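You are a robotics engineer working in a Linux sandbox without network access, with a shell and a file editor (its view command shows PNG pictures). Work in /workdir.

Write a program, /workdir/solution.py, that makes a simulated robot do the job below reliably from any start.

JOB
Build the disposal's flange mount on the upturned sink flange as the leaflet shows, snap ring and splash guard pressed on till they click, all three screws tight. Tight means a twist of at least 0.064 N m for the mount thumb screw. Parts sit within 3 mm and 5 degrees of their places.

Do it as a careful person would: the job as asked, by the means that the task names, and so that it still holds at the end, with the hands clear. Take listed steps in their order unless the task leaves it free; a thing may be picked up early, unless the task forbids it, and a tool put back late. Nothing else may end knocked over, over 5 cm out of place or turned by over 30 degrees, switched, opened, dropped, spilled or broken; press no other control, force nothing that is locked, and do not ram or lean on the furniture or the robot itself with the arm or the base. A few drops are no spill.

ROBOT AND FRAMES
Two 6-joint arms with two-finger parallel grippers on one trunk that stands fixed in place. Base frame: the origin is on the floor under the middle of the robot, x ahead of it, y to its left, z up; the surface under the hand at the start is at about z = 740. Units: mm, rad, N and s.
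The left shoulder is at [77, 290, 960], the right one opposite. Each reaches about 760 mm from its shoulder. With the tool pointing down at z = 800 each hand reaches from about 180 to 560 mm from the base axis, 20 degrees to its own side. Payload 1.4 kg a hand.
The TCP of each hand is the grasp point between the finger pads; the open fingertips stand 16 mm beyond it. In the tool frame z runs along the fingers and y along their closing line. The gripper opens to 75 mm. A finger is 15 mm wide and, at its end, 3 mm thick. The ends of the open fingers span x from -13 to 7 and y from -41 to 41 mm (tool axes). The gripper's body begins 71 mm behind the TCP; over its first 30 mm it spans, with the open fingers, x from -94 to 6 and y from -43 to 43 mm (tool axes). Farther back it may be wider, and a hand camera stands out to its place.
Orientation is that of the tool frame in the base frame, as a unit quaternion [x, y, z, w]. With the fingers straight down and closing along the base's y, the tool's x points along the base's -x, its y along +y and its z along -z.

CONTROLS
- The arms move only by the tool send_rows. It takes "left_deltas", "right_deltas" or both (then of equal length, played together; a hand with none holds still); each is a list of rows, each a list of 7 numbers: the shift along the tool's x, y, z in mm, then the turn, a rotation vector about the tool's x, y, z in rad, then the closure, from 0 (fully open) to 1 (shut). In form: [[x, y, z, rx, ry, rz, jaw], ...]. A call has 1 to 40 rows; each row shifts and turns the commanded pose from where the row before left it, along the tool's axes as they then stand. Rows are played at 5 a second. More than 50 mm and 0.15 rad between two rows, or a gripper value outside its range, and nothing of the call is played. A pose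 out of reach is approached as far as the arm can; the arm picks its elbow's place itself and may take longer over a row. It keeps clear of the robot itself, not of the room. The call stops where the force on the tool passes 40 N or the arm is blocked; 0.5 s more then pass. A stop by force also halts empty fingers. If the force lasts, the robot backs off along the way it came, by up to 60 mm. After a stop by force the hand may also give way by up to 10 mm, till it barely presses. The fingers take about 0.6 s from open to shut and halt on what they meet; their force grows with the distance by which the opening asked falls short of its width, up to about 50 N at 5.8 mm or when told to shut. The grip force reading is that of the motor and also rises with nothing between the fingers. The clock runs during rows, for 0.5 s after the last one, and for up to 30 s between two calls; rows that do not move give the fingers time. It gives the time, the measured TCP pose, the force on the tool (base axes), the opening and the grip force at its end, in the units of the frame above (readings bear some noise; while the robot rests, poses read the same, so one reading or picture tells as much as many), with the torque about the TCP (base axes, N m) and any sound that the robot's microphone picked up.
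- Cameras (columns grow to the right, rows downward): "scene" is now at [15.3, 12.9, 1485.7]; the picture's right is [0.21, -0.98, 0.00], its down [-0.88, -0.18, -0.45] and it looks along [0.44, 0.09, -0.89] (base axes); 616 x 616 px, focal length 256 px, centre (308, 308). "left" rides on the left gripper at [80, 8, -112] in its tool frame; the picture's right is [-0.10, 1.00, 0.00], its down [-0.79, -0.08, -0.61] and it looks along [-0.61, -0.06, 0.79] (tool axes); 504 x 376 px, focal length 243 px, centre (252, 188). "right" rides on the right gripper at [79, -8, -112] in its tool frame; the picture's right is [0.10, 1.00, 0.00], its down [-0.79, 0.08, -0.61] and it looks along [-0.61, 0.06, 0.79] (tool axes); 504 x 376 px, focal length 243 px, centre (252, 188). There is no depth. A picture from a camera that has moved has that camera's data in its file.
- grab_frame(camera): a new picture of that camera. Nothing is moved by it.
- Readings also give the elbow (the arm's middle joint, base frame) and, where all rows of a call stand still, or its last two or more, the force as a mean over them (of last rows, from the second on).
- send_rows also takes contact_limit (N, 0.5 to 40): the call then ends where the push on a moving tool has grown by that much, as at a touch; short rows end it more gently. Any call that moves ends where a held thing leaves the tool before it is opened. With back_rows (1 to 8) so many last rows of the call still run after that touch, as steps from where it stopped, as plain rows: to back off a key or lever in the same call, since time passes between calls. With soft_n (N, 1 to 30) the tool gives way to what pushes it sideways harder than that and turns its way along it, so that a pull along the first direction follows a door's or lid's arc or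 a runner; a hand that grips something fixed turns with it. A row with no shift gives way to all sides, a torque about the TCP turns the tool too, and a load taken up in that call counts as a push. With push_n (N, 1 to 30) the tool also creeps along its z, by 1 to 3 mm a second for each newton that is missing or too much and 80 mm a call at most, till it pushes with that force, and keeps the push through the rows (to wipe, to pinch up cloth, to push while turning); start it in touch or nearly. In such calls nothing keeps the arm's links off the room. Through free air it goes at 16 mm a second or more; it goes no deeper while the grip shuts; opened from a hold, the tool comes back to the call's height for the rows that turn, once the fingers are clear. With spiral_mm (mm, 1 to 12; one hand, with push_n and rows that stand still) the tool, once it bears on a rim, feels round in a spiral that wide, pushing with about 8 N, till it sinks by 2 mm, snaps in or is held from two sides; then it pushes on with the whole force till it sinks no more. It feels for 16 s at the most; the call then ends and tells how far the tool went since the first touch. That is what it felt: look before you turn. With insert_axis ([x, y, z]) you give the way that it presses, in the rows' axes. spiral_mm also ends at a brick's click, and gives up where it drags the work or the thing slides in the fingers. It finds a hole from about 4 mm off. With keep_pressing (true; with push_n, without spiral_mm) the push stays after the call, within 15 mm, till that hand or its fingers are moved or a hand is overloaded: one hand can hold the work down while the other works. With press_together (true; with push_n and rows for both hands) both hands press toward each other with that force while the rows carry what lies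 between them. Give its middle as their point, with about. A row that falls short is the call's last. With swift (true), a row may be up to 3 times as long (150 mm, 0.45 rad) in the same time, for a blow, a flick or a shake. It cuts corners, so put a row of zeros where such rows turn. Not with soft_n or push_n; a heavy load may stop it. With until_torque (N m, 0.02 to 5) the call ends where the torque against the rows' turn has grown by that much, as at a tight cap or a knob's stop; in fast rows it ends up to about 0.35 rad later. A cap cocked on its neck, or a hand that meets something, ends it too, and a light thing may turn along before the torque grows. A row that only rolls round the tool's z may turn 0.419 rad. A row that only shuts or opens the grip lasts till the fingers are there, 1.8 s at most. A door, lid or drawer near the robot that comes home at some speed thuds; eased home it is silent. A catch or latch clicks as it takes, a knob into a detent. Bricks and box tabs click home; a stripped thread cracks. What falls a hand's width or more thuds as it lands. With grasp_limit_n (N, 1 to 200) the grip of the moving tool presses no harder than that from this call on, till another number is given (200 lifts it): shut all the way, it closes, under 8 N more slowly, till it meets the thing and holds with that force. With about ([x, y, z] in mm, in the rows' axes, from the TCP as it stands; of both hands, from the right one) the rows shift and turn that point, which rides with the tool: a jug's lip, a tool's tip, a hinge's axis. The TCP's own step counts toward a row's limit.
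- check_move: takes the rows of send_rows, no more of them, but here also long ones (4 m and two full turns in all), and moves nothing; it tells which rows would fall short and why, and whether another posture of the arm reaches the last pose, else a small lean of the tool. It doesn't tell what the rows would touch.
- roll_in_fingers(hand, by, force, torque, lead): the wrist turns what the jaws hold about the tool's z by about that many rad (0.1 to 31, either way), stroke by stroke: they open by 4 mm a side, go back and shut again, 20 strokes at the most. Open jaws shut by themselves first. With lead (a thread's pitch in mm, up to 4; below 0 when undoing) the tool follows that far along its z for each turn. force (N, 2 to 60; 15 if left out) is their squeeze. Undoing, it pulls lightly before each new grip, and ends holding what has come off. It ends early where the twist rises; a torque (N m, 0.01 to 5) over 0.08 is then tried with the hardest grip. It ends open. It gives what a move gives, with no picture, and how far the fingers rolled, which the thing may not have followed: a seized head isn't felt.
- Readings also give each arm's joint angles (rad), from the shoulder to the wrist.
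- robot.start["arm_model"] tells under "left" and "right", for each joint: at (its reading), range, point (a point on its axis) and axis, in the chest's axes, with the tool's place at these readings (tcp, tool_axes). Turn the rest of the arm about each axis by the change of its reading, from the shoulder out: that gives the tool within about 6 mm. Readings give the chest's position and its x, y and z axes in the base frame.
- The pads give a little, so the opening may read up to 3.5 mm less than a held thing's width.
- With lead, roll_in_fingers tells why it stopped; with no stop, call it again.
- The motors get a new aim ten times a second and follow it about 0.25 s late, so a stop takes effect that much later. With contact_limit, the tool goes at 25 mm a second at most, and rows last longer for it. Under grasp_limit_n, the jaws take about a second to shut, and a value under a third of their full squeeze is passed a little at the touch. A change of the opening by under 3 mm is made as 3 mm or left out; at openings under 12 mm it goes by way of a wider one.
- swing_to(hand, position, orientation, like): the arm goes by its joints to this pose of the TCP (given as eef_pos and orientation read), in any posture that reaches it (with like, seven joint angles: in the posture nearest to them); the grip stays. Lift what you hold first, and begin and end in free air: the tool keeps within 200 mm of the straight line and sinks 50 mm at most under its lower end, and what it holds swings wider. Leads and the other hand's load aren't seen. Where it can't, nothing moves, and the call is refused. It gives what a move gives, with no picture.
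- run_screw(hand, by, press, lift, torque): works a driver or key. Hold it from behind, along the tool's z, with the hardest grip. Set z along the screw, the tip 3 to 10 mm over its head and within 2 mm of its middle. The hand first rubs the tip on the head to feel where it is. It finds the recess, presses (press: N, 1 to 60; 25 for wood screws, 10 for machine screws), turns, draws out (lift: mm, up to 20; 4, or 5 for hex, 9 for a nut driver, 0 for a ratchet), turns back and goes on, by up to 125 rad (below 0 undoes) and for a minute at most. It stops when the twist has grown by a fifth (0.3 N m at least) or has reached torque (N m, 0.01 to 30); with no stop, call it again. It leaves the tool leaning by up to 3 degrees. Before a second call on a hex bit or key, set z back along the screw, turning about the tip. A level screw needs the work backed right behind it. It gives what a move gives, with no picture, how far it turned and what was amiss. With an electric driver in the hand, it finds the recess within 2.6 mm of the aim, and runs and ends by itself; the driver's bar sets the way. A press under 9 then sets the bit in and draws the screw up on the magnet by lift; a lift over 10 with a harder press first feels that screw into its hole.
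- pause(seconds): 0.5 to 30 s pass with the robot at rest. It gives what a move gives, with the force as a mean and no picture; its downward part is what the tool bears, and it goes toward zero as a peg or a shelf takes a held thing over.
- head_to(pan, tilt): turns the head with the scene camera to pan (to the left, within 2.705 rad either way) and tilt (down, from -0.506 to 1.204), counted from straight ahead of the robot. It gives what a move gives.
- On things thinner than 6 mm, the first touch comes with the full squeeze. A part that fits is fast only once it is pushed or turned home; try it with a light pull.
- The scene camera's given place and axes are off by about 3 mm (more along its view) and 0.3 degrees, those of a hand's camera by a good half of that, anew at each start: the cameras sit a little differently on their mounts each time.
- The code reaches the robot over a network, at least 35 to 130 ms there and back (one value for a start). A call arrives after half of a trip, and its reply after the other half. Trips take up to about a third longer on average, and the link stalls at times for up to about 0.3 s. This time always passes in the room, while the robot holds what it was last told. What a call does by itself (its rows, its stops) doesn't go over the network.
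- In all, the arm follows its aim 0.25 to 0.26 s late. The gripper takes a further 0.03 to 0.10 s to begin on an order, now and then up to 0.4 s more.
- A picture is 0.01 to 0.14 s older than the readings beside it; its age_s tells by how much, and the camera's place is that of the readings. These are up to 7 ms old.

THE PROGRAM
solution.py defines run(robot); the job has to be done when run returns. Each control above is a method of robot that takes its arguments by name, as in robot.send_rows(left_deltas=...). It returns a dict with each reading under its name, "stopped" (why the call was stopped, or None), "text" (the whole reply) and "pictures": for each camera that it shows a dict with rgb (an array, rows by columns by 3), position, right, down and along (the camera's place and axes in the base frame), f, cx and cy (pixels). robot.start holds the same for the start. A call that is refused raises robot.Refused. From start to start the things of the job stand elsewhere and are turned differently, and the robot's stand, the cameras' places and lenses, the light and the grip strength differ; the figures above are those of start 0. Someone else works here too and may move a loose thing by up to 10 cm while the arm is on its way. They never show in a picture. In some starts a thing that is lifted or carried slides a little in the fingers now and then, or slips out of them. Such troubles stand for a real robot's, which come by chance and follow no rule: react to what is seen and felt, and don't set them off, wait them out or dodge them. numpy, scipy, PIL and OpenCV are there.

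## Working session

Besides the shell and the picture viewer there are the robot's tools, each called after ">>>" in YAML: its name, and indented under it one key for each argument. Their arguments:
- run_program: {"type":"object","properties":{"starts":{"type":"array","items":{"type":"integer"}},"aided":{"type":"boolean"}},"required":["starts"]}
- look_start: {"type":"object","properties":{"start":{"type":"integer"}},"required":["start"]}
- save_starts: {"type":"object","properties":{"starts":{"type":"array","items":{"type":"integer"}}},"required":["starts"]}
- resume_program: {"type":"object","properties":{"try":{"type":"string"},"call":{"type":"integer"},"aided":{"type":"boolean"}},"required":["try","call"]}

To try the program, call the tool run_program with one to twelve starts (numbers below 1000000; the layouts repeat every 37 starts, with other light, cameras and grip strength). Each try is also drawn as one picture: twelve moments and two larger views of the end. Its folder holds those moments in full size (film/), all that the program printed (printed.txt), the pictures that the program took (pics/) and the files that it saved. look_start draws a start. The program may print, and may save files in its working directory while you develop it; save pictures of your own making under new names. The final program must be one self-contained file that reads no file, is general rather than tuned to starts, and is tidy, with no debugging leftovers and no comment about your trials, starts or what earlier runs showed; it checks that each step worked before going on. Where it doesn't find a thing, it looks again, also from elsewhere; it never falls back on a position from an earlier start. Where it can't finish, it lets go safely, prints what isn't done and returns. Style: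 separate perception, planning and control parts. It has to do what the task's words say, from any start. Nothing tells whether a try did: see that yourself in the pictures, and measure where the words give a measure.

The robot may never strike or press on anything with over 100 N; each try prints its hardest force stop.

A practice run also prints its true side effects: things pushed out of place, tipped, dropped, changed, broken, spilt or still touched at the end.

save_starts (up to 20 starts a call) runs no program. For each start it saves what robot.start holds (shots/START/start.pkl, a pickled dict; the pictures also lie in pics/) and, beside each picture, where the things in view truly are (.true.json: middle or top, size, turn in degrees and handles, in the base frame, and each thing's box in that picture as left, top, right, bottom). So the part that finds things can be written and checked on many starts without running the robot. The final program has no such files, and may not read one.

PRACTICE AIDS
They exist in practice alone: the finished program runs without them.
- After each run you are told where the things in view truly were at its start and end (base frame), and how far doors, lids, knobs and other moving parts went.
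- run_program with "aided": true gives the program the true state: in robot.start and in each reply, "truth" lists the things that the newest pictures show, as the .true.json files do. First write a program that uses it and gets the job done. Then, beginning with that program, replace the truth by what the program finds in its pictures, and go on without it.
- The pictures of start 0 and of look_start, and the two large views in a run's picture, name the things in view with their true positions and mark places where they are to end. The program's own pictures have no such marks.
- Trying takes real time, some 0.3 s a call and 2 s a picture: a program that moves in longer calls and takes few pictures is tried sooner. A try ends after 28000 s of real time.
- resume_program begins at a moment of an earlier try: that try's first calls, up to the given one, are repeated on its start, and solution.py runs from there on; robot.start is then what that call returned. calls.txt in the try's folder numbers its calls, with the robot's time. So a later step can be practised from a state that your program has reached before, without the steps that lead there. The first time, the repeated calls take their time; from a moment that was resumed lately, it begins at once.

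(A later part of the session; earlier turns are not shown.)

```bash
cd /workdir && cat src/a_geometry.py src/b_shapes.py src/c_view.py
```

```text
"""Builds the disposal's flange mount on the upturned sink flange.

Units are mm, rad and N. A pose is a 4 x 4 matrix. The parts of this file:
geometry, perception, planning, control, and the job itself.
"""
import itertools
import math
from collections import Counter
from dataclasses import dataclass
from typing import Optional, Sequence

import cv2
import numpy as np
from scipy.spatial.transform import Rotation

# ======================================================================
# Geometry
# ======================================================================

TABLE = 740.0
CHEST_FRONT, CHEST_TOP = 158.0, 878.0
UP = np.array([0.0, 0.0, 1.0])
DEG = math.pi / 180


def rotation(vector):
    return cv2.Rodrigues(np.array(vector, float))[0]


def rotation_vector(matrix):
    return Rotation.from_matrix(matrix[:3, :3]).as_rotvec()


def pose(matrix=np.eye(3), place=(0, 0, 0)):
    result = np.eye(4)
    result[:3, :3], result[:3, 3] = matrix[:3, :3], place
    return result


def shift(x, y, z):
    return pose(place=(x, y, z))


def turn(x=0.0, y=0.0, z=0.0):
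    return pose(rotation((x, y, z)))


def level(x, y, z, yaw):
    return pose(rotation((0, 0, yaw)), (x, y, z))


def inverse(frame):
    return pose(frame[:3, :3].T, -frame[:3, :3].T @ frame[:3, 3])


def apply(frame, points):
    return np.asarray(points, float) @ frame[:3, :3].T + frame[:3, 3]


def nudged(frame, step):
    """The frame, shifted by step[:3] and turned about its origin by step[3:]."""
    return pose(rotation(step[3:]) @ frame[:3, :3], frame[:3, 3] + step[:3])


def offset(frame, origin):
    """The step that nudges origin to frame."""
    return np.r_[frame[:3, 3] - origin[:3, 3], rotation_vector(frame[:3, :3] @ origin[:3, :3].T)]


def yaw_of(frame):
    return math.atan2(frame[1, 0] - frame[0, 1], frame[0, 0] + frame[1, 1])


def laid(frame, height):
    """The frame, made level at a height."""
    return level(*frame[:2, 3], height, yaw_of(frame))


def tilt_of(frame):
    return math.acos(min(1.0, abs(frame[2, 2])))


def wrap(angle, period=2 * math.pi):
    return (angle + period / 2) % period - period / 2


def norm(vector):
    return float(np.linalg.norm(vector))


DOWN = turn(y=math.pi)


# ======================================================================
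# Perception: what the things look like
# ======================================================================

# How an edge differs from its outside, in brightness, warmth and greenness.
ANY, BRIGHT, DARK = (0, 0, 0), (1, 0, 0), (-1, 0, 0)
WARM, COOL, RED, BLACK = (0, 1, 0), (0, -1, 0), (0, 0.6, -0.8), (-0.8, 0, -0.6)
# An edge counts always, where its wall faces the camera, or where it faces away.
ALWAYS, FRONT, BACK = 0, 1, -1


class Shape:
    """Points on a thing's edges, and the solid rings that may hide them.

    Key edges belong to the marks that tell how the thing is turned; folds counts the turns that look alike.
    A picture shows the thing if it bears out more than the share of its edges that is given as proof.
    """

    def __init__(self, folds=0, proof=0.55):
        self.rows, self.posts, self.solids, self.tabs = np.zeros((0, 14)), [], [], []
        self.folds, self.proof, self.mark, self.skin = folds, proof, None, None

    def _add(self, points, tangents, normals, look, side, key):
        tail = np.tile([*look, side, key], (len(points), 1))
        self.rows = np.vstack([self.rows, np.hstack([points, tangents, normals, tail])])

    def circle(self, radius, z, look, side=ALWAYS, centre=(0, 0), hole=False, key=False, density=2):
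        count = max(12, int(round(radius)) * density)
        angle = np.arange(count) * 2 * math.pi / count
        out = np.c_[np.cos(angle), np.sin(angle), 0 * angle]
        self._add(radius * out + [*centre, z], np.cross(UP, out), -out if hole else out, look, side, key)

    def line(self, start, end, normal, look, side=ALWAYS, count=5, key=False):
        start, end = np.array(start, float), np.array(end, float)
        share = (np.arange(count)[:, None] + 1) / (count + 1)
        ones = np.ones((count, 1))
        self._add(start + share * (end - start), ones * (end - start) / norm(end - start),
                  ones * normal, look, side, key)

    def square(self, half, z, look, side, count=20):
        for out in (-1, 1):
            self.line((out * half, -half, z), (out * half, half, z), (out, 0, 0), look, side, count)
            self.line((-half, out * half, z), (half, out * half, z), (0, out, 0), look, side, count)

    def wall(self, radius, bottom, top, look, **options):
        """The outline of a round wall: its foot in front and its top behind."""
        self.circle(radius, bottom, look, FRONT, **options)
        self.circle(radius, top, look, BACK, **options)

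    def post(self, radius, bottom, top, look, centre=(0, 0), count=5, key=False):
        """An upright cylinder, whose side edges depend on the viewpoint."""
        self.posts.append((np.array(centre, float), radius, bottom, top, look, count, key))

    def solid(self, inner, outer, bottom, top, centre=(0, 0)):
        self.solids.append((np.array(centre, float), inner, outer, bottom, top))

    def colour(self, radius, z, low, high):
        """A circle on the thing's face, and the bounds of the brightness, warmth and greenness there."""
        angle = np.arange(36) * 10 * DEG
        self.skin = np.c_[radius * np.cos(angle), radius * np.sin(angle), z + 0 * angle], low, high

    def hides(self, points, eye, slack=0.3, count=None):
        hidden, ray = np.zeros(len(points), bool), eye - points
        rise = np.where(np.abs(ray[:, 2]) < 1e-6, 1e-6, ray[:, 2])
        for centre, inner, outer, bottom, top in self.solids[:count]:
            a, b = (bottom + slack - points[:, 2]) / rise, (top - slack - points[:, 2]) / rise
            enter, leave = np.maximum(np.minimum(a, b), 0), np.minimum(np.maximum(a, b), 1)
            start, run = points[:, :2] - centre, ray[:, :2]
            closest = np.clip(-(start * run).sum(1) / ((run * run).sum(1) + 1e-9), enter, leave)
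            near, first, last = (np.hypot(*(start + run * t[:, None]).T) for t in (closest, enter, leave))
            hidden |= (leave > enter) & (near < outer - slack) & (np.maximum(first, last) > inner + slack)
        return hidden

    def gap(self, points):
        """The least distance of these points from the thing."""
        least = math.inf
        for centre, inner, outer, bottom, top in self.solids + self.tabs:
            radius, z = np.hypot(*(points[:, :2] - centre).T), points[:, 2]
            least = min(least, np.hypot(radius - radius.clip(inner, outer), z - z.clip(bottom, top)).min())
        return least

    def edges(self, eye):
        """The rows of the edge points that can be seen from eye."""
        sides = Shape()
        for centre, radius, bottom, top, look, count, key in self.posts:
            towards = eye[:2] - centre
            if norm(towards) > 3 * radius:
                for sign in (-1, 1):
                    angle = math.atan2(towards[1], towards[0]) + sign * math.acos(radius / norm(towards))
                    out = np.array([math.cos(angle), math.sin(angle)])
                    foot = centre + radius * out
                    sides.line((*foot, bottom), (*foot, top), (*out, 0), look, count=count, key=key)
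        rows = np.vstack([self.rows, sides.rows])
        facing = ((eye - rows[:, :3]) * rows[:, 6:9]).sum(1)
        return rows[(rows[:, 12] * facing >= 0) & ~self.hides(rows[:, :3], eye)]


NECK_RADIUS, NECK_BORE, NECK_TOP = 42.0, 38.75, 74.0
LUG_RING, LUG_TOP = 56.7, 16.0
LUG_ANGLES = np.array([90, 210, 330]) * DEG
SCREW_LENGTH, HEAD_FOOT, SEATED_SCREW = 50.5, 42.0, 41.5
GREY = (0.42, -0.1, -0.04), (1.0, 0.13, 0.09)


def board_shape():
    shape = Shape(folds=4)
    shape.square(100, 30, WARM, BACK)
    shape.square(99.9, -0.4, WARM, FRONT, count=10)
    shape.square(82.1, 32.4, COOL, BACK)
    shape.square(81.85, 31.2, COOL, FRONT)
    shape.circle(NECK_BORE, NECK_TOP - 0.8, BRIGHT, hole=True, key=True)
    shape.solid(NECK_BORE, NECK_RADIUS, 30, NECK_TOP - 0.8)
    shape.solid(-1, 100, 0, 30)
    return shape


def tabbed_ring_shape(inner, outer, half_width, tab_inner, tab_outer, height, look, mark_look, colours):
    """A flat ring with an upright tab on its x axis."""
    shape, thickness, middle = Shape(folds=1), 2.8, (tab_inner + tab_outer) / 2
    shape.wall(outer, 0, thickness, look)
    shape.wall(inner, 0, thickness, look, hole=True)
    shape.solid(inner, outer, 0, thickness)
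    section = [(middle, z) for z in np.arange(4, height - 0.5, 1.0)]
    for sign in (-1, 1):
        y, out = sign * half_width, (0, sign, 0)
        shape.line((middle, y, thickness), (middle, y, height), out, look, count=4, key=True)
        if tab_inner > outer:
            shape.line((outer, y, 0), (tab_outer, y, 0), out, look, FRONT, key=True)
            shape.line((outer, y, thickness), (tab_inner, y, thickness), out, look, BACK, key=True)
            section += [(r, 1.5) for r in np.linspace(outer + 3, middle, 5)]
    shape.line((tab_outer, -half_width, height), (tab_outer, half_width, height), (1, 0, 0), look, BACK, key=True)
    shape.line((tab_inner, -half_width, height), (tab_inner, half_width, height), (-1, 0, 0), look, BACK, key=True)
    shape.tabs.append((np.array([middle, 0]), -1, half_width, 0, height))
    shape.mark = np.array(section), 0.0, half_width / middle, mark_look
    shape.colour((inner + outer) / 2, thickness, *colours)
    return shape


def backup_ring_shape():
    shape = Shape()
    shape.circle(68.4, 12.3, ANY)
    shape.circle(64.8, 12.3, ANY, FRONT, hole=True)
    shape.circle(64.8, 2.5, ANY, FRONT, hole=True)
    shape.wall(43.15, 1.1, 2.4, ANY, hole=True)
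    shape.solid(43.15, 68.4, 0, 2.4)
    shape.solid(64.8, 68.4, 0, 12.3)
    shape.colour(50, 2.5, *GREY)
    return shape


def add_screw(shape, centre, tip, key=False, density=2):
    """Adds a screw's head, shank and collar to a shape."""
    collar, foot, top = tip + 17, tip + HEAD_FOOT, tip + SCREW_LENGTH
    shape.circle(9.55, top + 0.1, ANY, centre=centre, key=key, density=density)
    shape.circle(9.6, foot - 0.4, ANY, FRONT, centre, key=key)
    shape.post(9.7, foot, top, ANY, centre, 3, key)
    shape.post(2.85, collar, foot, ANY, centre, 7, key)
    shape.circle(5, collar, ANY, centre=centre, key=key)
    shape.solid(-1, 9.7, foot, top, centre)
    shape.solid(-1, 2.8, tip, top, centre)
    shape.solid(-1, 5, collar - 2, collar, centre)


def mounting_ring_shape(screws=()):
    """The ring with any screws in it, each given by its lug's angle and the height of its tip over the ring's underside."""
    shape, top = Shape(folds=3), LUG_TOP - 0.7
    centres = LUG_RING * np.c_[np.cos(LUG_ANGLES), np.sin(LUG_ANGLES)]
    shape.wall(50.3, 0.3, top, WARM)
    shape.circle(50.4, top + 0.2, BRIGHT, FRONT)
    shape.wall(42.6, 1, top, WARM, hole=True)
    shape.circle(42.5, top - 0.8, BRIGHT, FRONT, hole=True)
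    shape.solid(42.6, 50.3, 0, top)
    for centre in centres:
        shape.wall(6.8, 0.5, top, WARM, centre=centre, key=True)
        shape.circle(6.85, top, BRIGHT, FRONT, centre, key=True)
        shape.wall(3.35, top - 1.1, top - 0.1, BRIGHT, centre=centre, hole=True, key=True)
        shape.post(6.7, 0, top, WARM, centre, count=3, key=True)
        shape.solid(4.2, 6.8, 0, top, centre)
    places = shape.rows[:, :2]
    off_wall = np.linalg.norm(places, axis=1) > 51.1
    off_lugs = np.linalg.norm(places[:, None] - centres, axis=2).min(1) > 7.5
    shape.rows = shape.rows[np.where(shape.rows[:, 13] > 0, off_wall, off_lugs)]
    for lug, tip in screws:
        add_screw(shape, LUG_RING * np.array([math.cos(lug), math.sin(lug)]), tip, key=True)
    section = [(r, z) for r in (53, 55, 58, 60) for z in (top, 10, 5)]
    shape.mark = np.array(section), LUG_ANGLES[0], 6 / LUG_RING, WARM
    shape.colour(46.5, top, (0.4, 0.07, 0.025), (1.0, 0.4, 0.15))
    return shape


def guard_shape():
    shape = Shape(folds=8)
    shape.wall(42.5, 8, 11.2, BLACK)
    shape.circle(38.2, 21, BLACK, BACK)
    shape.circle(38.2, 21, BRIGHT, FRONT)
    shape.circle(33, 21, BRIGHT, FRONT, hole=True)
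    shape.circle(33, 3.5, DARK, FRONT, hole=True)
    shape.wall(5.4, 0, 3.5, ANY, hole=True)
    shape.solid(33, 38.2, 0, 21)
    shape.solid(33, 42.5, 8, 11.2)
    shape.solid(5.4, 33, 0, 3.5)
    shape.colour(20, 3.5, (0.15, -0.1, -0.07), (0.54, 0.14, 0.04))
    return shape


def screw_shape(sleeve=False):
    shape = Shape(proof=0.69)
    add_screw(shape, (0, 0), 0, density=2 if sleeve else 6)
    if sleeve:
        shape.post(7.3, -3, 15, BLACK)
        shape.wall(7.3, -3, 15, BLACK)
    else:
        shape.post(2.9, 0, 15, ANY, count=6)
        shape.circle(2.7, 0, ANY, FRONT)
    shape.colour(5, SCREW_LENGTH, *GREY)
    return shape


BOARD, BACKUP_RING, MOUNTING_RING, GUARD = board_shape(), backup_ring_shape(), mounting_ring_shape(), guard_shape()
GASKET = tabbed_ring_shape(42.4, 60.0, 8.1, 72.6, 75.8, 16, WARM, RED, ((0.45, 0.17, -0.2), (1.0, 0.5, -0.05)))
SNAP_RING = tabbed_ring_shape(42.55, 46.8, 7.2, 45, 48.3, 14.5, BLACK, BLACK,
                              ((0.15, -0.13, -0.07), (0.85, 0.12, 0.12)))
SCREW, SCREW_IN_SLEEVE = screw_shape(), screw_shape(sleeve=True)
TABLE_TOP = Shape()
TABLE_TOP.solid(-1, 9000, 0, TABLE - 2)


def finger_shape(opening):
    shape = Shape()
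    for sign in (-1, 1):
        def at(x, y, z):
            return x, sign * (opening / 2 + y), z
        shape.line(at(6.6, 2.08, 14), at(6.4, 6.21, -8), (0, sign, 0), DARK, count=12)
        shape.line(at(6.6, 7.34, -14), at(6.6, 20.35, -45), (0, sign, 0), DARK, count=12)
        shape.line(at(-16.3, -0.28, 0), at(-44, 1.67, -30), (0, -sign, 0), DARK, count=12)
        shape.line(at(4.6, 0.3, 16.4), at(4.6, 2.2, 16.4), (0.8, 0, 0.6), DARK, count=3)
    return shape


# ======================================================================
# Perception: pictures and edge fits
# ======================================================================

# The left hand's outline in its own picture, with the jaws open and shut.
HAND_OPEN = np.array([(188, 160), (165, 190), (95, 252), (82, 274), (130, 345), (150, 376), (370, 376),
                      (410, 335), (446, 276), (412, 230), (340, 175), (317, 149), (313, 165), (328, 262),
                      (258, 268), (258, 300), (194, 300), (194, 175)], float)
HAND_SHUT = np.array([(250, 155), (238, 182), (188, 245), (148, 278), (130, 345), (150, 376), (385, 376),
                      (398, 335), (385, 290), (312, 238), (264, 182), (253, 155), (250, 170), (252, 262),
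                      (252, 268), (252, 300), (252, 300), (252, 170)], float)


class View:
    """A hand camera's picture with the camera's pose."""

    def __init__(self, picture, camera, side, opening):
        self.camera, self.focal = camera, picture["f"]
        self.middle = np.array([picture["cx"], picture["cy"]], float)
        image = cv2.GaussianBlur(picture["rgb"].astype(np.float32), (0, 0), 0.6)
        red, green, blue = cv2.split(image)
        total = red + green + blue + 30
        self.channels = np.dstack([np.sqrt(total / 765), (red - blue) / total,
                                   (1.5 * green - 0.75 * (red + blue)) / total])
        self.size = np.array(image.shape[1::-1])
        outline = HAND_SHUT + (HAND_OPEN - HAND_SHUT) * opening / 75
        if side == "right":
            outline = outline * [-1, 1] + [self.size[0], 0]
        hand = cv2.fillPoly(np.zeros(image.shape[:2], np.uint8), [outline.round().astype(np.int32)], 1)
        self.blocked = cv2.dilate(hand, cv2.getStructuringElement(cv2.MORPH_ELLIPSE, (11, 11))) > 0
        self.blocked[:3] = self.blocked[-3:] = self.blocked[:, :3] = self.blocked[:, -3:] = True
        if self.eye[2] > CHEST_TOP:
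            self.blocked |= self.ground(self.grid(1), CHEST_TOP)[..., 0] < CHEST_FRONT - 4

    @property
    def eye(self):
        return self.camera[:3, 3]

    def grid(self, step):
        return np.stack(np.meshgrid(np.arange(0, self.size[0], step), np.arange(0, self.size[1], step)), -1) + 0.5

    def project(self, points):
        local = (points - self.eye) @ self.camera[:3, :3]
        depth = np.where(local[..., 2:] > 10, local[..., 2:], 1e-3)
        return local[..., :2] / depth * self.focal + self.middle

    def ground(self, pixels, height):
        """Where the rays through these pixels meet a level; far away where they do not."""
        rays = np.concatenate([(pixels - self.middle) / self.focal, np.ones_like(pixels[..., :1])], -1)
        rays = rays @ self.camera[:3, :3].T
        return self.eye + rays * (height - self.eye[2]) / np.minimum(rays[..., 2:], -1e-3)

    def shows(self, pixels):
        index = np.clip(pixels, 0, self.size - 1).astype(int)
        return ~self.blocked[index[..., 1], index[..., 0]]

    def sample(self, pixels):
        return cv2.remap(self.channels, np.clip(pixels - 0.5, -9, 999).astype(np.float32), None,
                         cv2.INTER_CUBIC, borderMode=cv2.BORDER_REPLICATE)

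    def sees(self, points, others=()):
        """Which points are hidden neither by the hand nor by the others, given as shapes with their poses."""
        seen = self.shows(self.project(points))
        for other, place in others:
            back = inverse(place)
            seen &= ~other.hides(apply(back, points), apply(back, self.eye), slack=-1.0)
        return seen

    def expect(self, shape, frame, others=(), clip=True):
        """The edge points in view: their rows, pixels and outward directions."""
        rows = shape.edges(apply(inverse(frame), self.eye))
        if clip:
            rows = rows[self.sees(apply(frame, rows[:, :3]), others)]
        points = apply(frame, rows[:, :3])
        pixels = self.project(points)
        along = self.project(points + 0.1 * rows[:, 3:6] @ frame[:3, :3].T) - pixels
        outside = self.project(points + 0.1 * rows[:, 6:9] @ frame[:3, :3].T) - pixels
        out = along[:, ::-1] * [1, -1] / (np.linalg.norm(along, axis=1, keepdims=True) + 1e-12)
        return rows, pixels, out * np.where((out * outside).sum(1, keepdims=True) < 0, -1, 1)

    def find_edges(self, looks, pixels, out, spread):
        """For each point, the distance to the likeliest edge across it, and a weight."""
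        if not len(pixels):
            return np.zeros(0), np.zeros(0)
        reach = math.ceil(2.5 * spread) + 1.5
        steps = np.arange(-reach, reach + 0.1, 0.5)
        grid = pixels[:, None] + steps[None, :, None] * out[:, None]
        beside = (out[:, ::-1] * [1, -1])[:, None]
        profile = sum(self.sample(grid + k * beside) for k in (-1, 0, 1)) / 3
        change = profile[:, :-2] - profile[:, 2:]
        edge = np.where(looks.any(1)[:, None], (change * looks[:, None]).sum(2), np.linalg.norm(change, axis=2))
        before, here, after, steps = edge[:, :-2], edge[:, 1:-1], edge[:, 2:], steps[2:-2]
        peak = (here >= before) & (here > after) & (here > 0.01)
        merit = np.where(peak, np.sqrt(np.abs(here)) * np.exp(-0.5 * (steps / spread) ** 2), 0)
        best = (np.arange(len(pixels)), merit.argmax(1))
        bend = np.minimum(before[best] - 2 * here[best] + after[best], -1e-9)
        distance = steps[best[1]] + np.clip(0.25 * (before[best] - after[best]) / bend, -0.5, 0.5)
        return distance, np.where(merit[best] > 0, np.minimum(1, here[best] / 0.035), 0)

    def sensitivity(self, points, out, origin):
        """How the points move across their edges as their thing is nudged."""
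        local = (points - self.eye) @ self.camera[:3, :3]
        gain = np.c_[out, -(out * local[:, :2]).sum(1) / local[:, 2]] * self.focal / local[:, 2:]
        gain = gain @ self.camera[:3, :3].T
        return np.c_[gain, np.cross(points - origin, gain)]


class Fit:
    """A fitted pose, its information matrix, and how well the picture bears it out.

    Support is the share of its visible edge points that agree, and keyed the same of its key edges.
    Share tells how much of it is in view; merit weighs the support by that.
    """

    def __init__(self, view, shape, frame, information, agrees, keys):
        self.view, self.shape, self.frame, self.information = view, shape, frame, information
        self.support = agrees.mean() if len(agrees) else 0.0
        self.keyed = agrees[keys].sum() / max(12, keys.sum())
        self.share = len(agrees) / max(1, len(shape.edges(apply(inverse(frame), view.eye))))
        self.merit = self.support * min(1.0, 1.3 * self.share) ** 0.5

    @property
    def elevation(self):
        """The angle by which the camera stands over the thing's plane."""
        eye = apply(inverse(self.frame), self.view.eye)
        return math.asin(eye[2] / norm(eye))

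    def colour(self, others=()):
        """The face's middling brightness, warmth and greenness."""
        points = apply(self.frame, self.shape.skin[0])
        points = points[self.view.sees(points, others)]
        return np.median(self.view.sample(self.view.project(points)[None])[0], 0) if len(points) else np.full(3, -9.0)

    def has_colour(self, others=()):
        colour, (_, low, high) = self.colour(others), self.shape.skin
        return bool(np.all((low <= colour) & (colour <= high)))


def fit_shape(view, shape, frame, leeway, spreads=(4, 2.5, 1.5, 1, 1), others=(), prior=None, pivot=None, keys=True):
    """Fits a shape to the picture's edges.

    Leeway is the spread of the three shifts and three turns away from the prior pose, along and about
    the axes of the pivot. Without keys, the marks that depend on the thing's turn are left out.
    """
    prior = frame if prior is None else prior
    pivot = shift(*prior[:3, 3]) if pivot is None else pivot
    axes, lever = pivot[:3, :3].T, pivot[:3, 3] - prior[:3, 3]
    motion = np.block([[axes, axes @ np.cross(np.eye(3), lever).T], [0 * axes, axes]])
    stiffness = motion.T @ np.diag(1 / np.array(leeway, float) ** 2) @ motion
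    for spread in spreads:
        rows, pixels, out = view.expect(shape, frame, others)
        used = (rows[:, 13] == 0) | keys
        rows, pixels, out = rows[used], pixels[used], out[used]
        distance, strength = view.find_edges(rows[:, 9:12], pixels, out, spread)
        target = pixels + distance[:, None] * out
        scale = max(0.35, 0.35 * spread)
        for _ in range(3):
            points = apply(frame, rows[:, :3])
            miss = ((target - view.project(points)) * out).sum(1)
            weight = strength / (1 + (miss / scale) ** 2) / (2 * scale) ** 2
            slope = view.sensitivity(points, out, frame[:3, 3])
            information = slope.T @ (slope * weight[:, None])
            pull = slope.T @ (weight * miss) + stiffness @ offset(prior, frame)
            frame = nudged(frame, np.linalg.solve(information + stiffness, pull))
    return Fit(view, shape, frame, information, (strength > 0.3) * np.exp(-0.5 * (miss / 0.7) ** 2), rows[:, 13] > 0)
```

```bash
cd /workdir && cat src/d_find.py src/e_bench.py
```

```text
# ======================================================================
# Perception: finding things
# ======================================================================

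def likely_places(view, shape, frame, reach, count, keys=False):
    """The best few places within reach of a pose, at its height and attitude, by the edges around them."""
    coarse = float(np.clip(1.7 * view.focal / norm(view.eye - frame[:3, 3]), 1.0, 3.0))
    smooth = cv2.GaussianBlur(view.channels, (0, 0), 0.8 * coarse)
    slopes = np.stack(np.gradient(smooth, axis=(1, 0)), -1) * coarse
    places, tile = view.ground(view.grid(round(2 * coarse)), frame[2, 3]), 24
    wanted = np.linalg.norm(places - frame[:3, 3], axis=-1) < reach
    scores = np.zeros(wanted.shape, np.float32)
    for top, left in itertools.product(range(0, scores.shape[0], tile), range(0, scores.shape[1], tile)):
        area = np.s_[top:top + tile, left:left + tile]
        spots = places[area][wanted[area]]
        if not len(spots):
            continue
        rows, _, out = view.expect(shape, pose(frame, spots.mean(0)), clip=False)
        used = np.flatnonzero((rows[:, 13] == 0) | keys)
        used = used[np.linspace(0, len(used) - 1, min(len(used), 56)).astype(int)]
        looks, out = rows[used, 9:12], out[used]
        at = view.project(spots[:, None] + rows[used, :3] @ frame[:3, :3].T)
        seen, index = view.shows(at), np.clip(at, 0, view.size - 1).astype(int)
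        slope = slopes[index[..., 1], index[..., 0]]
        across = -np.einsum("gncd,nd->gnc", slope, out)
        along = np.linalg.norm(np.einsum("gncd,nd->gnc", slope, out[:, ::-1] * [1, -1]), axis=2)
        edge = np.where(looks.any(1), (across * looks).sum(2), np.linalg.norm(across, axis=2))
        votes = np.clip((edge - along) / 0.012, 0, 1) * seen
        scores[area][wanted[area]] = votes.sum(1) / np.maximum(seen.sum(1), 0.75 * len(used))
    peaks = np.flatnonzero((scores == cv2.dilate(scores, np.ones((5, 5)))) & (scores > 0.15))
    peaks = peaks[np.argsort(-scores.flat[peaks])[:count]]
    return [(scores.flat[peak], pose(frame, places.reshape(-1, 3)[peak])) for peak in peaks]


def search(view, shape, frames, reach, leeway, others=(), count=5, keys=False):
    """Fits of a shape within reach of any of these poses, the best first."""
    places = sorted((place for frame in frames for place in likely_places(view, shape, frame, reach, count, keys)),
                    key=lambda place: -place[0])
    fits = [fit_shape(view, shape, frame, leeway, (4, 3, 2, 1.5, 1, 1), others, keys=keys)
            for _, frame in places[:count]]
    return sorted((fit for fit in fits if fit.has_colour(others)), key=lambda fit: -fit.merit)


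def tumbled(point):
    """Poses in which a ring may come to lie over a point: on the table, the board or the neck, or between them."""
    slopes = [(0, 0)] + [(tilt * math.cos(way), tilt * math.sin(way))
                         for tilt in (0.18, 0.38, 0.6) for way in np.arange(0, 360, 45) * DEG]
    return [shift(*point[:2], TABLE + height) @ turn(*slope) for height in range(6, 78, 14) for slope in slopes]


def polish(fit, leeway, others):
    """The best fit nearby, begun nearer and farther along the line of sight and at other slopes."""
    for _ in range(3):
        ray = fit.frame[:3, 3] - fit.view.eye
        starts = [nudged(fit.frame, np.r_[ray * farther, roll, pitch, 0])
                  for farther, roll, pitch in itertools.product((-0.04, 0, 0.04), *[(-0.1, 0, 0.1)] * 2)]
        best = max((fit_shape(fit.view, fit.shape, start, leeway, others=others) for start in starts),
                   key=lambda fit: fit.merit)
        if best.merit < fit.merit + 0.02:
            break
        fit = best
    return fit


def find_board(view, near, others=()):
    """The board's fit, turned as nearly like the given pose as its square allows, or None."""
    def fit_from(frame):
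        return fit_shape(view, BOARD, laid(frame, TABLE), [30, 30, 15, 0.06, 0.06, 0.15],
                         (8, 6, 4, 3, 2, 1.5, 1, 1), others)

    best = fit_shape(view, BOARD, near, [6, 6, 4, 0.02, 0.02, 0.03], others=others, prior=laid(near, TABLE))
    if best.merit < 0.65:
        best = max(best, fit_from(near), key=lambda fit: fit.merit)
    if best.merit < 0.58:
        places = [place for yaw in np.arange(-40, 50, 10) * DEG
                  for place in likely_places(view, BOARD, level(*near[:2, 3], TABLE, yaw_of(near) + yaw), 280, 2, True)]
        places = sorted(places, key=lambda place: -place[0])[:4]
        best = max([best] + [fit_from(frame) for _, frame in places], key=lambda fit: fit.merit)
    return best if best.merit > 0.5 and best.support > 0.58 else None


def label_signs(fit):
    """For each side of the board, from -y round to -x, how much it looks like the labelled one; 0 if unseen."""
    signs, along = np.zeros(4), np.r_[np.arange(-60, 60, 2), np.arange(-96, -87), np.arange(88, 97)]
    face = np.array([(x, -100, z) for x in along for z in range(10, 22, 2)], float)
    for side in range(4):
        frame = fit.frame @ turn(z=side * math.pi / 2)
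        towards, points = apply(inverse(frame), fit.view.eye) - (0, -100, 15), apply(frame, face)
        warmth, seen = fit.view.sample(fit.view.project(points)[None])[0, :, 1], fit.view.sees(points)
        middle, ends = warmth[seen & (np.abs(face[:, 0]) < 70)], warmth[seen & (np.abs(face[:, 0]) > 70)]
        if -towards[1] > 0.2 * norm(towards) and len(middle) > 100 and len(ends) > 30:
            signs[side] = np.median(ends) - np.median(middle) - 0.045
    return signs


def tray_points(view):
    """Places on the table that the green trays cover."""
    green = cv2.erode((view.channels[..., 2] > 0.07).astype(np.uint8), np.ones((5, 5))) > 0
    rows, columns = np.nonzero((green & ~view.blocked)[::3, ::3])
    points = view.ground(3.0 * np.c_[columns, rows], TABLE + 4)
    return points[np.linalg.norm(points - view.eye, axis=1) < 600, :2]


def fit_held(view, shape, tool, held, gripped, others=()):
    """Fits a thing between the fingertips, and tells whether it has slid there since it was gripped.

    What the picture leaves open, such as the distance of a screw, is taken from how it was gripped.
    Only a clearly better fit is believed against that.
    """
    pivot = pose(tool, apply(tool @ held, (0, 0, HEAD_FOOT + 4))) if shape is SCREW else tool @ shift(2, 0, 11)
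    swivel = 0.001 if shape is SCREW else 0.03 if shape.tabs else 0.15
    firm = [0.3, 1.5, 1, 0.03, 0.04, swivel] if shape is SCREW else [0.8, 0.8, 0.8, 0.03, 0.03, swivel]
    loose = firm if shape is SCREW else [4, 2, 4, 0.06, 0.1, swivel]

    def fit_from(frame, leeway, prior=None, spreads=(4, 2.5, 1.5, 1, 1)):
        return fit_shape(view, shape, frame, leeway, spreads, others, prior, pivot)

    def moved(x, z, roll, pitch):
        return pivot @ shift(x, 0, z) @ turn(roll, pitch) @ inverse(pivot) @ tool @ held

    free, slid = fit_from(tool @ held, loose), False
    if free.support < 0.72:
        if shape is SCREW:
            moves = itertools.product((0, -1.5, 1.5), range(0, 13, 3), [0], (0, -0.1, 0.1, -0.2, 0.2))
        else:
            moves = [*itertools.product((0, -5, 5), (0, 7), (0, -0.08, 0.08), (0, -0.12, 0.12)),
                     *((0, 5, *droop) for tilt in (-0.3, -0.19, 0.19, 0.3) for droop in ((tilt, 0), (0, tilt)))]
        free = max([free] + [fit_from(moved(*move), loose) for move in moves], key=lambda fit: fit.merit)
    if shape is SCREW or free.support < 0.6:
        best = fit_from(tool @ held, firm, tool @ gripped)
    else:
        best = fit_from(free.frame, firm, tool @ gripped, (2, 1.5, 1, 1))
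    if free.support > max(0.74, best.support + 0.16):
        LOG('      slid: free fit taken %.2f %.2f' % (best.support, free.support))  # dev
        best, slid = free, True
    turned = read_turn(best, np.zeros(360), others) if shape is GUARD else None
    if turned is not None:
        best.frame = turned
    return best, slid


def swept(section, azimuth=0.0):
    """Points given by radius and height, at each degree round the z axis."""
    angle = azimuth + np.arange(360) * DEG
    return np.stack([np.outer(section[:, 0], np.cos(angle)), np.outer(section[:, 0], np.sin(angle)),
                     np.outer(section[:, 1], np.ones(360))], -1).reshape(-1, 3)


def mark_profile(fit, others=()):
    """For each degree by which the ring may be turned from its pose, the evidence for or against its mark there.

    A mark looks like the ring and stands out from both its flanks; it counts by how many pixels it would fill.
    """
    view, shape, frame = fit.view, fit.shape, fit.frame
    section, azimuth, half, look = shape.mark
    local, half = swept(section, azimuth), round(half / DEG)
    eye, points = apply(inverse(frame), view.eye), apply(frame, local)
    behind = eye + (local - eye) * (eye[2] + 1) / (eye[2] - local[:, 2:])
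    free = (view.sees(points, others) & ~shape.hides(behind, eye, slack=-0.4, count=1)).reshape(-1, 360)
    pixels = view.project(points).reshape(-1, 360, 2)
    value = view.sample(pixels) @ look

    def window(first, last):
        total, count = (sum(np.roll(rows, -k, 1) for k in range(first, last + 1)) for rows in (value * free, free))
        return np.where(count > (last - first + 1) / 3, total / np.maximum(count, 1), np.nan)

    inside = window(1 - half, half - 1)
    flanks = np.fmax(window(-2 * half - 2, -half - 2), window(half + 2, 2 * half + 2))
    unlike = np.maximum(0, fit.colour(others) @ look - inside)
    votes = np.tanh((inside - flanks) / 0.12) * np.exp(-0.5 * (unlike / 0.06) ** 2) - 0.4 / shape.folds
    counted, cells = ~np.isnan(votes), np.where(free, pixels.astype(int) @ [1, 1000], -1)
    area = np.array([len(np.unique(cells[counted[:, k]].take(range(k + 1 - half, k + half), 1, mode="wrap")))
                     for k in range(360)])
    profile = np.nansum(votes, 0) / np.maximum(counted.sum(0), 1) * np.minimum(1, area / 80)
    return np.tile(profile.reshape(shape.folds, -1).sum(0), shape.folds)


def slit_profile(fit, others=()):
    """For each degree by which the guard may be turned from its pose, how well its eight slits show there."""
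    view, frame = fit.view, fit.frame
    local = swept(np.array([(radius, 3.0) for radius in range(12, 30)]))
    points = apply(frame, local)
    free = view.sees(points, others) & ~GUARD.hides(local, apply(inverse(frame), view.eye), slack=-1.5, count=2)
    free = free.reshape(-1, 360)
    free &= np.roll(free, 5, 1) & np.roll(free, -5, 1)
    colour = view.sample(view.project(points).reshape(-1, 360, 2))
    line = ((colour - (np.roll(colour, 5, 1) + np.roll(colour, -5, 1)) / 2) * free[..., None]).mean(0)
    return 3 * np.tile(np.linalg.norm(line, axis=1).reshape(8, -1).sum(0), 8)


def read_turn(fit, profile, others=(), least=0.25):
    """Adds a view's evidence to a profile; gives the turned pose once the profile has one clear peak, else None."""
    shape = fit.shape
    profile += slit_profile(fit, others) if shape is GUARD else mark_profile(fit, others)
    peak, period = profile.argmax(), 360 / shape.folds
    rival = profile[np.abs(wrap(np.arange(360) - peak, period)) > min(20, period / 4)].max()
    LOG('      profile', peak, 'peak %.2f rival %.2f' % (profile[peak], rival))  # dev
    if profile[peak] < least or profile[peak] < 1.6 * rival:
        return None
    frame = fit.frame @ turn(z=wrap(peak, period) * DEG)
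    if shape in (GASKET, MOUNTING_RING):
        frame = fit_shape(fit.view, shape, frame, [2, 2, 2, 0.02, 0.02, 0.06], (2.5, 1.5, 1, 1), others).frame
    return frame


class Bench:
    """What is known of the things on the table.

    Loose parts are kept as sightings, each a score and a pose; mounted parts as their poses on the board,
    and the screws as their heights in the lugs of the mounting ring.
    """

    def __init__(self, parts):
        self.board, self.trays = None, np.zeros((0, 2))
        self.sightings, self.mounted, self.screws = {part: [] for part in parts}, {}, {}

    @property
    def ring_yaw(self):
        """How the mounting ring is turned on the board."""
        return yaw_of(self.mounted[MOUNTING])

    @ring_yaw.setter
    def ring_yaw(self, yaw):
        self.mounted[MOUNTING] = level(*self.mounted[MOUNTING][:3, 3], yaw)

    def foot(self, lug=None):
        """The frame on the table under the neck, or under a lug."""
        if lug is None:
            return self.board
        return self.board @ turn(z=self.ring_yaw + lug) @ shift(LUG_RING, 0, 0)

    def place_of(self, part, lug=None):
        return self.board @ self.mounted[part] if lug is None else self.foot(lug) @ shift(0, 0, self.screws[lug])

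    def stack(self, without=None):
        """The board and what is on it, but for one part or one lug's screw, as shapes with their poses."""
        return ([(BOARD, self.board)]
                + [(part.shape, self.place_of(part)) for part in self.mounted if part is not without]
                + [(SCREW, self.place_of(THUMB_SCREW, lug)) for lug in self.screws if lug != without])

    def around(self, frame):
        """The things that a hand has to keep clear of when it takes the part at this pose."""
        return self.stack() + [(part.resting_shape, place) for part, sightings in self.sightings.items()
                               for score, place in sightings if score > 0.6 and norm(place[:2, 3] - frame[:2, 3]) > 30]

    def see_board(self, view, others=(), near=None):
        """Fits the board and notes its pose; None if it is not in view."""
        if near is None:
            near, others = self.board, list(others) + self.stack()[1:]
        fit = find_board(view, near, others)
        LOG('      board', fit and 'sup %.2f merit %.2f %s' % (fit.support, fit.merit, fmt(fit.frame)), TRUE('flange'))  # dev
        if fit:
            SHOW(view, 'board', [(BOARD, fit.frame)])  # dev
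            self.board = fit.frame
        return fit

    def track_board(self, view, others=()):
        """The same from close by, where little of it shows, after a short move of the hand."""
        fit = fit_shape(view, BOARD, self.board, [2, 2, 1, 0.006, 0.006, 0.008], (3, 2, 1.2, 1),
                        list(others) + self.stack()[1:])
        LOG('      track', 'sup %.2f share %.2f key %.2f %s' % (fit.support, fit.share, fit.keyed, fmt(fit.frame)), TRUE('flange'))  # dev
        if fit.support < 0.6 or fit.share < 0.15:
            return self.see_board(view, others)
        SHOW(view, 'track', [(BOARD, fit.frame)])  # dev
        self.board = fit.frame
        return fit

    def see_mounted(self, view, part, lug=None, play=1.5):
        """Fits a mounted part near its noted place, in a view in which the board has been seen."""
        leeway = [1.0, 1.0, play, 0.03, 0.03, part.leeway(0, True)[5]]
        fit = fit_shape(view, part.shape, self.place_of(part, lug), leeway,
                        others=self.stack(part if lug is None else lug))
        LOG('      mounted', part.name, 'sup %.2f share %.2f' % (fit.support, fit.share), fmt(inverse(self.board) @ fit.frame), TRUE(part.name, True))  # dev
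        SHOW(view, 'mounted', [(part.shape, fit.frame)])  # dev
        return fit

    def see_lugs(self, view, others=()):
        """Notes how the mounting ring, with its screws, is turned now; tells whether that is clear."""
        shape = mounting_ring_shape([(lug, height - MOUNTING.seat) for lug, height in self.screws.items()])
        others = list(others) + [thing for thing in self.stack(MOUNTING) if thing[0] is not SCREW]
        fits = []
        for change in sorted(range(-56, 57, 7), key=abs):
            frame = self.board @ level(0, 0, MOUNTING.seat, self.ring_yaw + change * DEG)
            fits.append(fit_shape(view, shape, frame, [1, 1, 0.15, 0.002, 0.002, 0.05], others=others))
            if fits[-1].keyed > 0.6:
                break
        best = max(fits, key=lambda fit: fit.keyed)
        rival = max([fit.keyed for fit in fits if abs(yaw_of(inverse(best.frame) @ fit.frame)) > 8 * DEG] + [0.23])
        clear = best.keyed > min(0.45, 1.3 * rival)
        if clear:
            self.mounted[MOUNTING] = laid(inverse(self.board) @ best.frame, MOUNTING.seat)
        LOG('      lugs', 'sup %.2f key %.2f rival %.2f n %d' % (best.support, best.keyed, rival, len(fits)), fmt(inverse(self.board) @ best.frame), TRUE('mounting ring', True))  # dev
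        SHOW(view, 'lugs', [(MOUNTING_RING, best.frame)])  # dev
        return clear

    def confirm(self, views, part, lug, yaw):
        """Notes a part as mounted if most of these views, in each of which the board has been seen, show it so."""
        notes, key = (self.mounted, part) if lug is None else (self.screws, lug)
        notes[key], supports = level(0, 0, part.seat, yaw) if lug is None else part.seat, []
        for view in views:
            if MOUNTING in self.mounted:
                self.see_lugs(view)
            fit = self.see_mounted(view, part, lug, play=3.0 if lug is None else 1.5)
            place = inverse(self.board) @ fit.frame
            supports.append(fit.support * (abs(place[2, 3] - part.seat) < 4.5 and tilt_of(place) < 4 * DEG))
        if np.median(supports or [0]) < 0.55:
            del notes[key]
        return key in notes

    def note(self, part, frame, score):
        """Adds a sighting, which replaces those at the same place and inherits their scores."""
        score += self.forget(part, frame)
        self.sightings[part].append((score, frame))

    def forget(self, part, frame):
        same = [norm(place[:2, 3] - frame[:2, 3]) < 25 for _, place in self.sightings[part]]
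        score = sum(score for (score, _), here in zip(self.sightings[part], same) if here)
        self.sightings[part] = [sighting for sighting, here in zip(self.sightings[part], same) if not here]
        return score

    def find(self, view, part, near, reach, count=5):
        """The good fits of a loose part within reach of a point, the best first, one for each place."""
        found = []
        for fit in search(view, part.resting_shape, [shift(*near[:2], TABLE + part.lying)], reach, part.leeway(10),
                          self.stack(), count):
            place = fit.frame[:3, 3]
            if (fit.support > fit.shape.proof and fit.merit > 0.45 and norm(place[:2] - self.board[:2, 3]) > 90
                    and place[0] < 700 and all(norm(place - other.frame[:3, 3]) > 25 for other in found)):
                found.append(fit)
                LOG('      found', part.name, 'sup %.2f merit %.2f' % (fit.support, fit.merit), fmt(fit.frame), TRUE(part.name))  # dev
        SHOW(view, 'find', [(part.resting_shape, fit.frame) for fit in found])  # dev
        return found

    def find_near(self, view, part, near):
        """The fit of a loose part at a point, or not far from it if it has been moved; or None."""
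        return next(iter(self.find(view, part, near, 25) or self.find(view, part, near, 140, 8)), None)

    def find_fallen(self, view, part, near):
        """The fit of a part that has fallen near a point and may lie aslant, or None."""
        leeway, others = [10, 10, 10, 0.15, 0.15, 0.001], self.stack()
        fits = [fit for fit in search(view, part.shape, tumbled(near), 130, leeway, others, 30)
                if fit.elevation > 20 * DEG]
        fits = sorted((polish(fit, leeway, others) for fit in fits[:4]), key=lambda fit: -fit.merit)
        for fit in fits[:2]: LOG('      fallen', part.name, 'sup %.2f merit %.2f' % (fit.support, fit.merit), fmt(fit.frame), TRUE(part.name))  # dev
        SHOW(view, 'fallen', [(part.shape, fit.frame) for fit in fits[:1]])  # dev
        return fits[0] if fits and fits[0].merit > 0.6 and fits[0].elevation > 20 * DEG else None

    def scan(self, view, near, parts):
        """Notes the trays and the loose parts that a wide view shows."""
        self.trays = np.vstack([self.trays, tray_points(view)])
        for part in parts:
            for fit in self.find(view, part, near, 330, 14 if part.shape is SCREW else 6):
                self.note(part, fit.frame, fit.merit)

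    def refit(self, view, part, frame):
        """A loose part's pose, from a view close to where it was last seen; None if it is not there."""
        shape, others = part.resting_shape, self.stack()
        fits = [fit_shape(view, shape, frame, part.leeway(4, True), others=others)]
        if fits[0].support < 0.7:
            fits += search(view, shape, [frame], 20, part.leeway(6, True), others, 4, keys=True)
        fit = max(fits, key=lambda fit: fit.merit)
        LOG('      refit', part.name, 'sup %.2f first %.2f share %.2f' % (fit.support, fits[0].support, fit.share), fmt(fit.frame), TRUE(part.name))  # dev
        SHOW(view, 'refit', [(shape, fit.frame)])  # dev
        return fit.frame if fit.support > shape.proof - 0.15 else None
```

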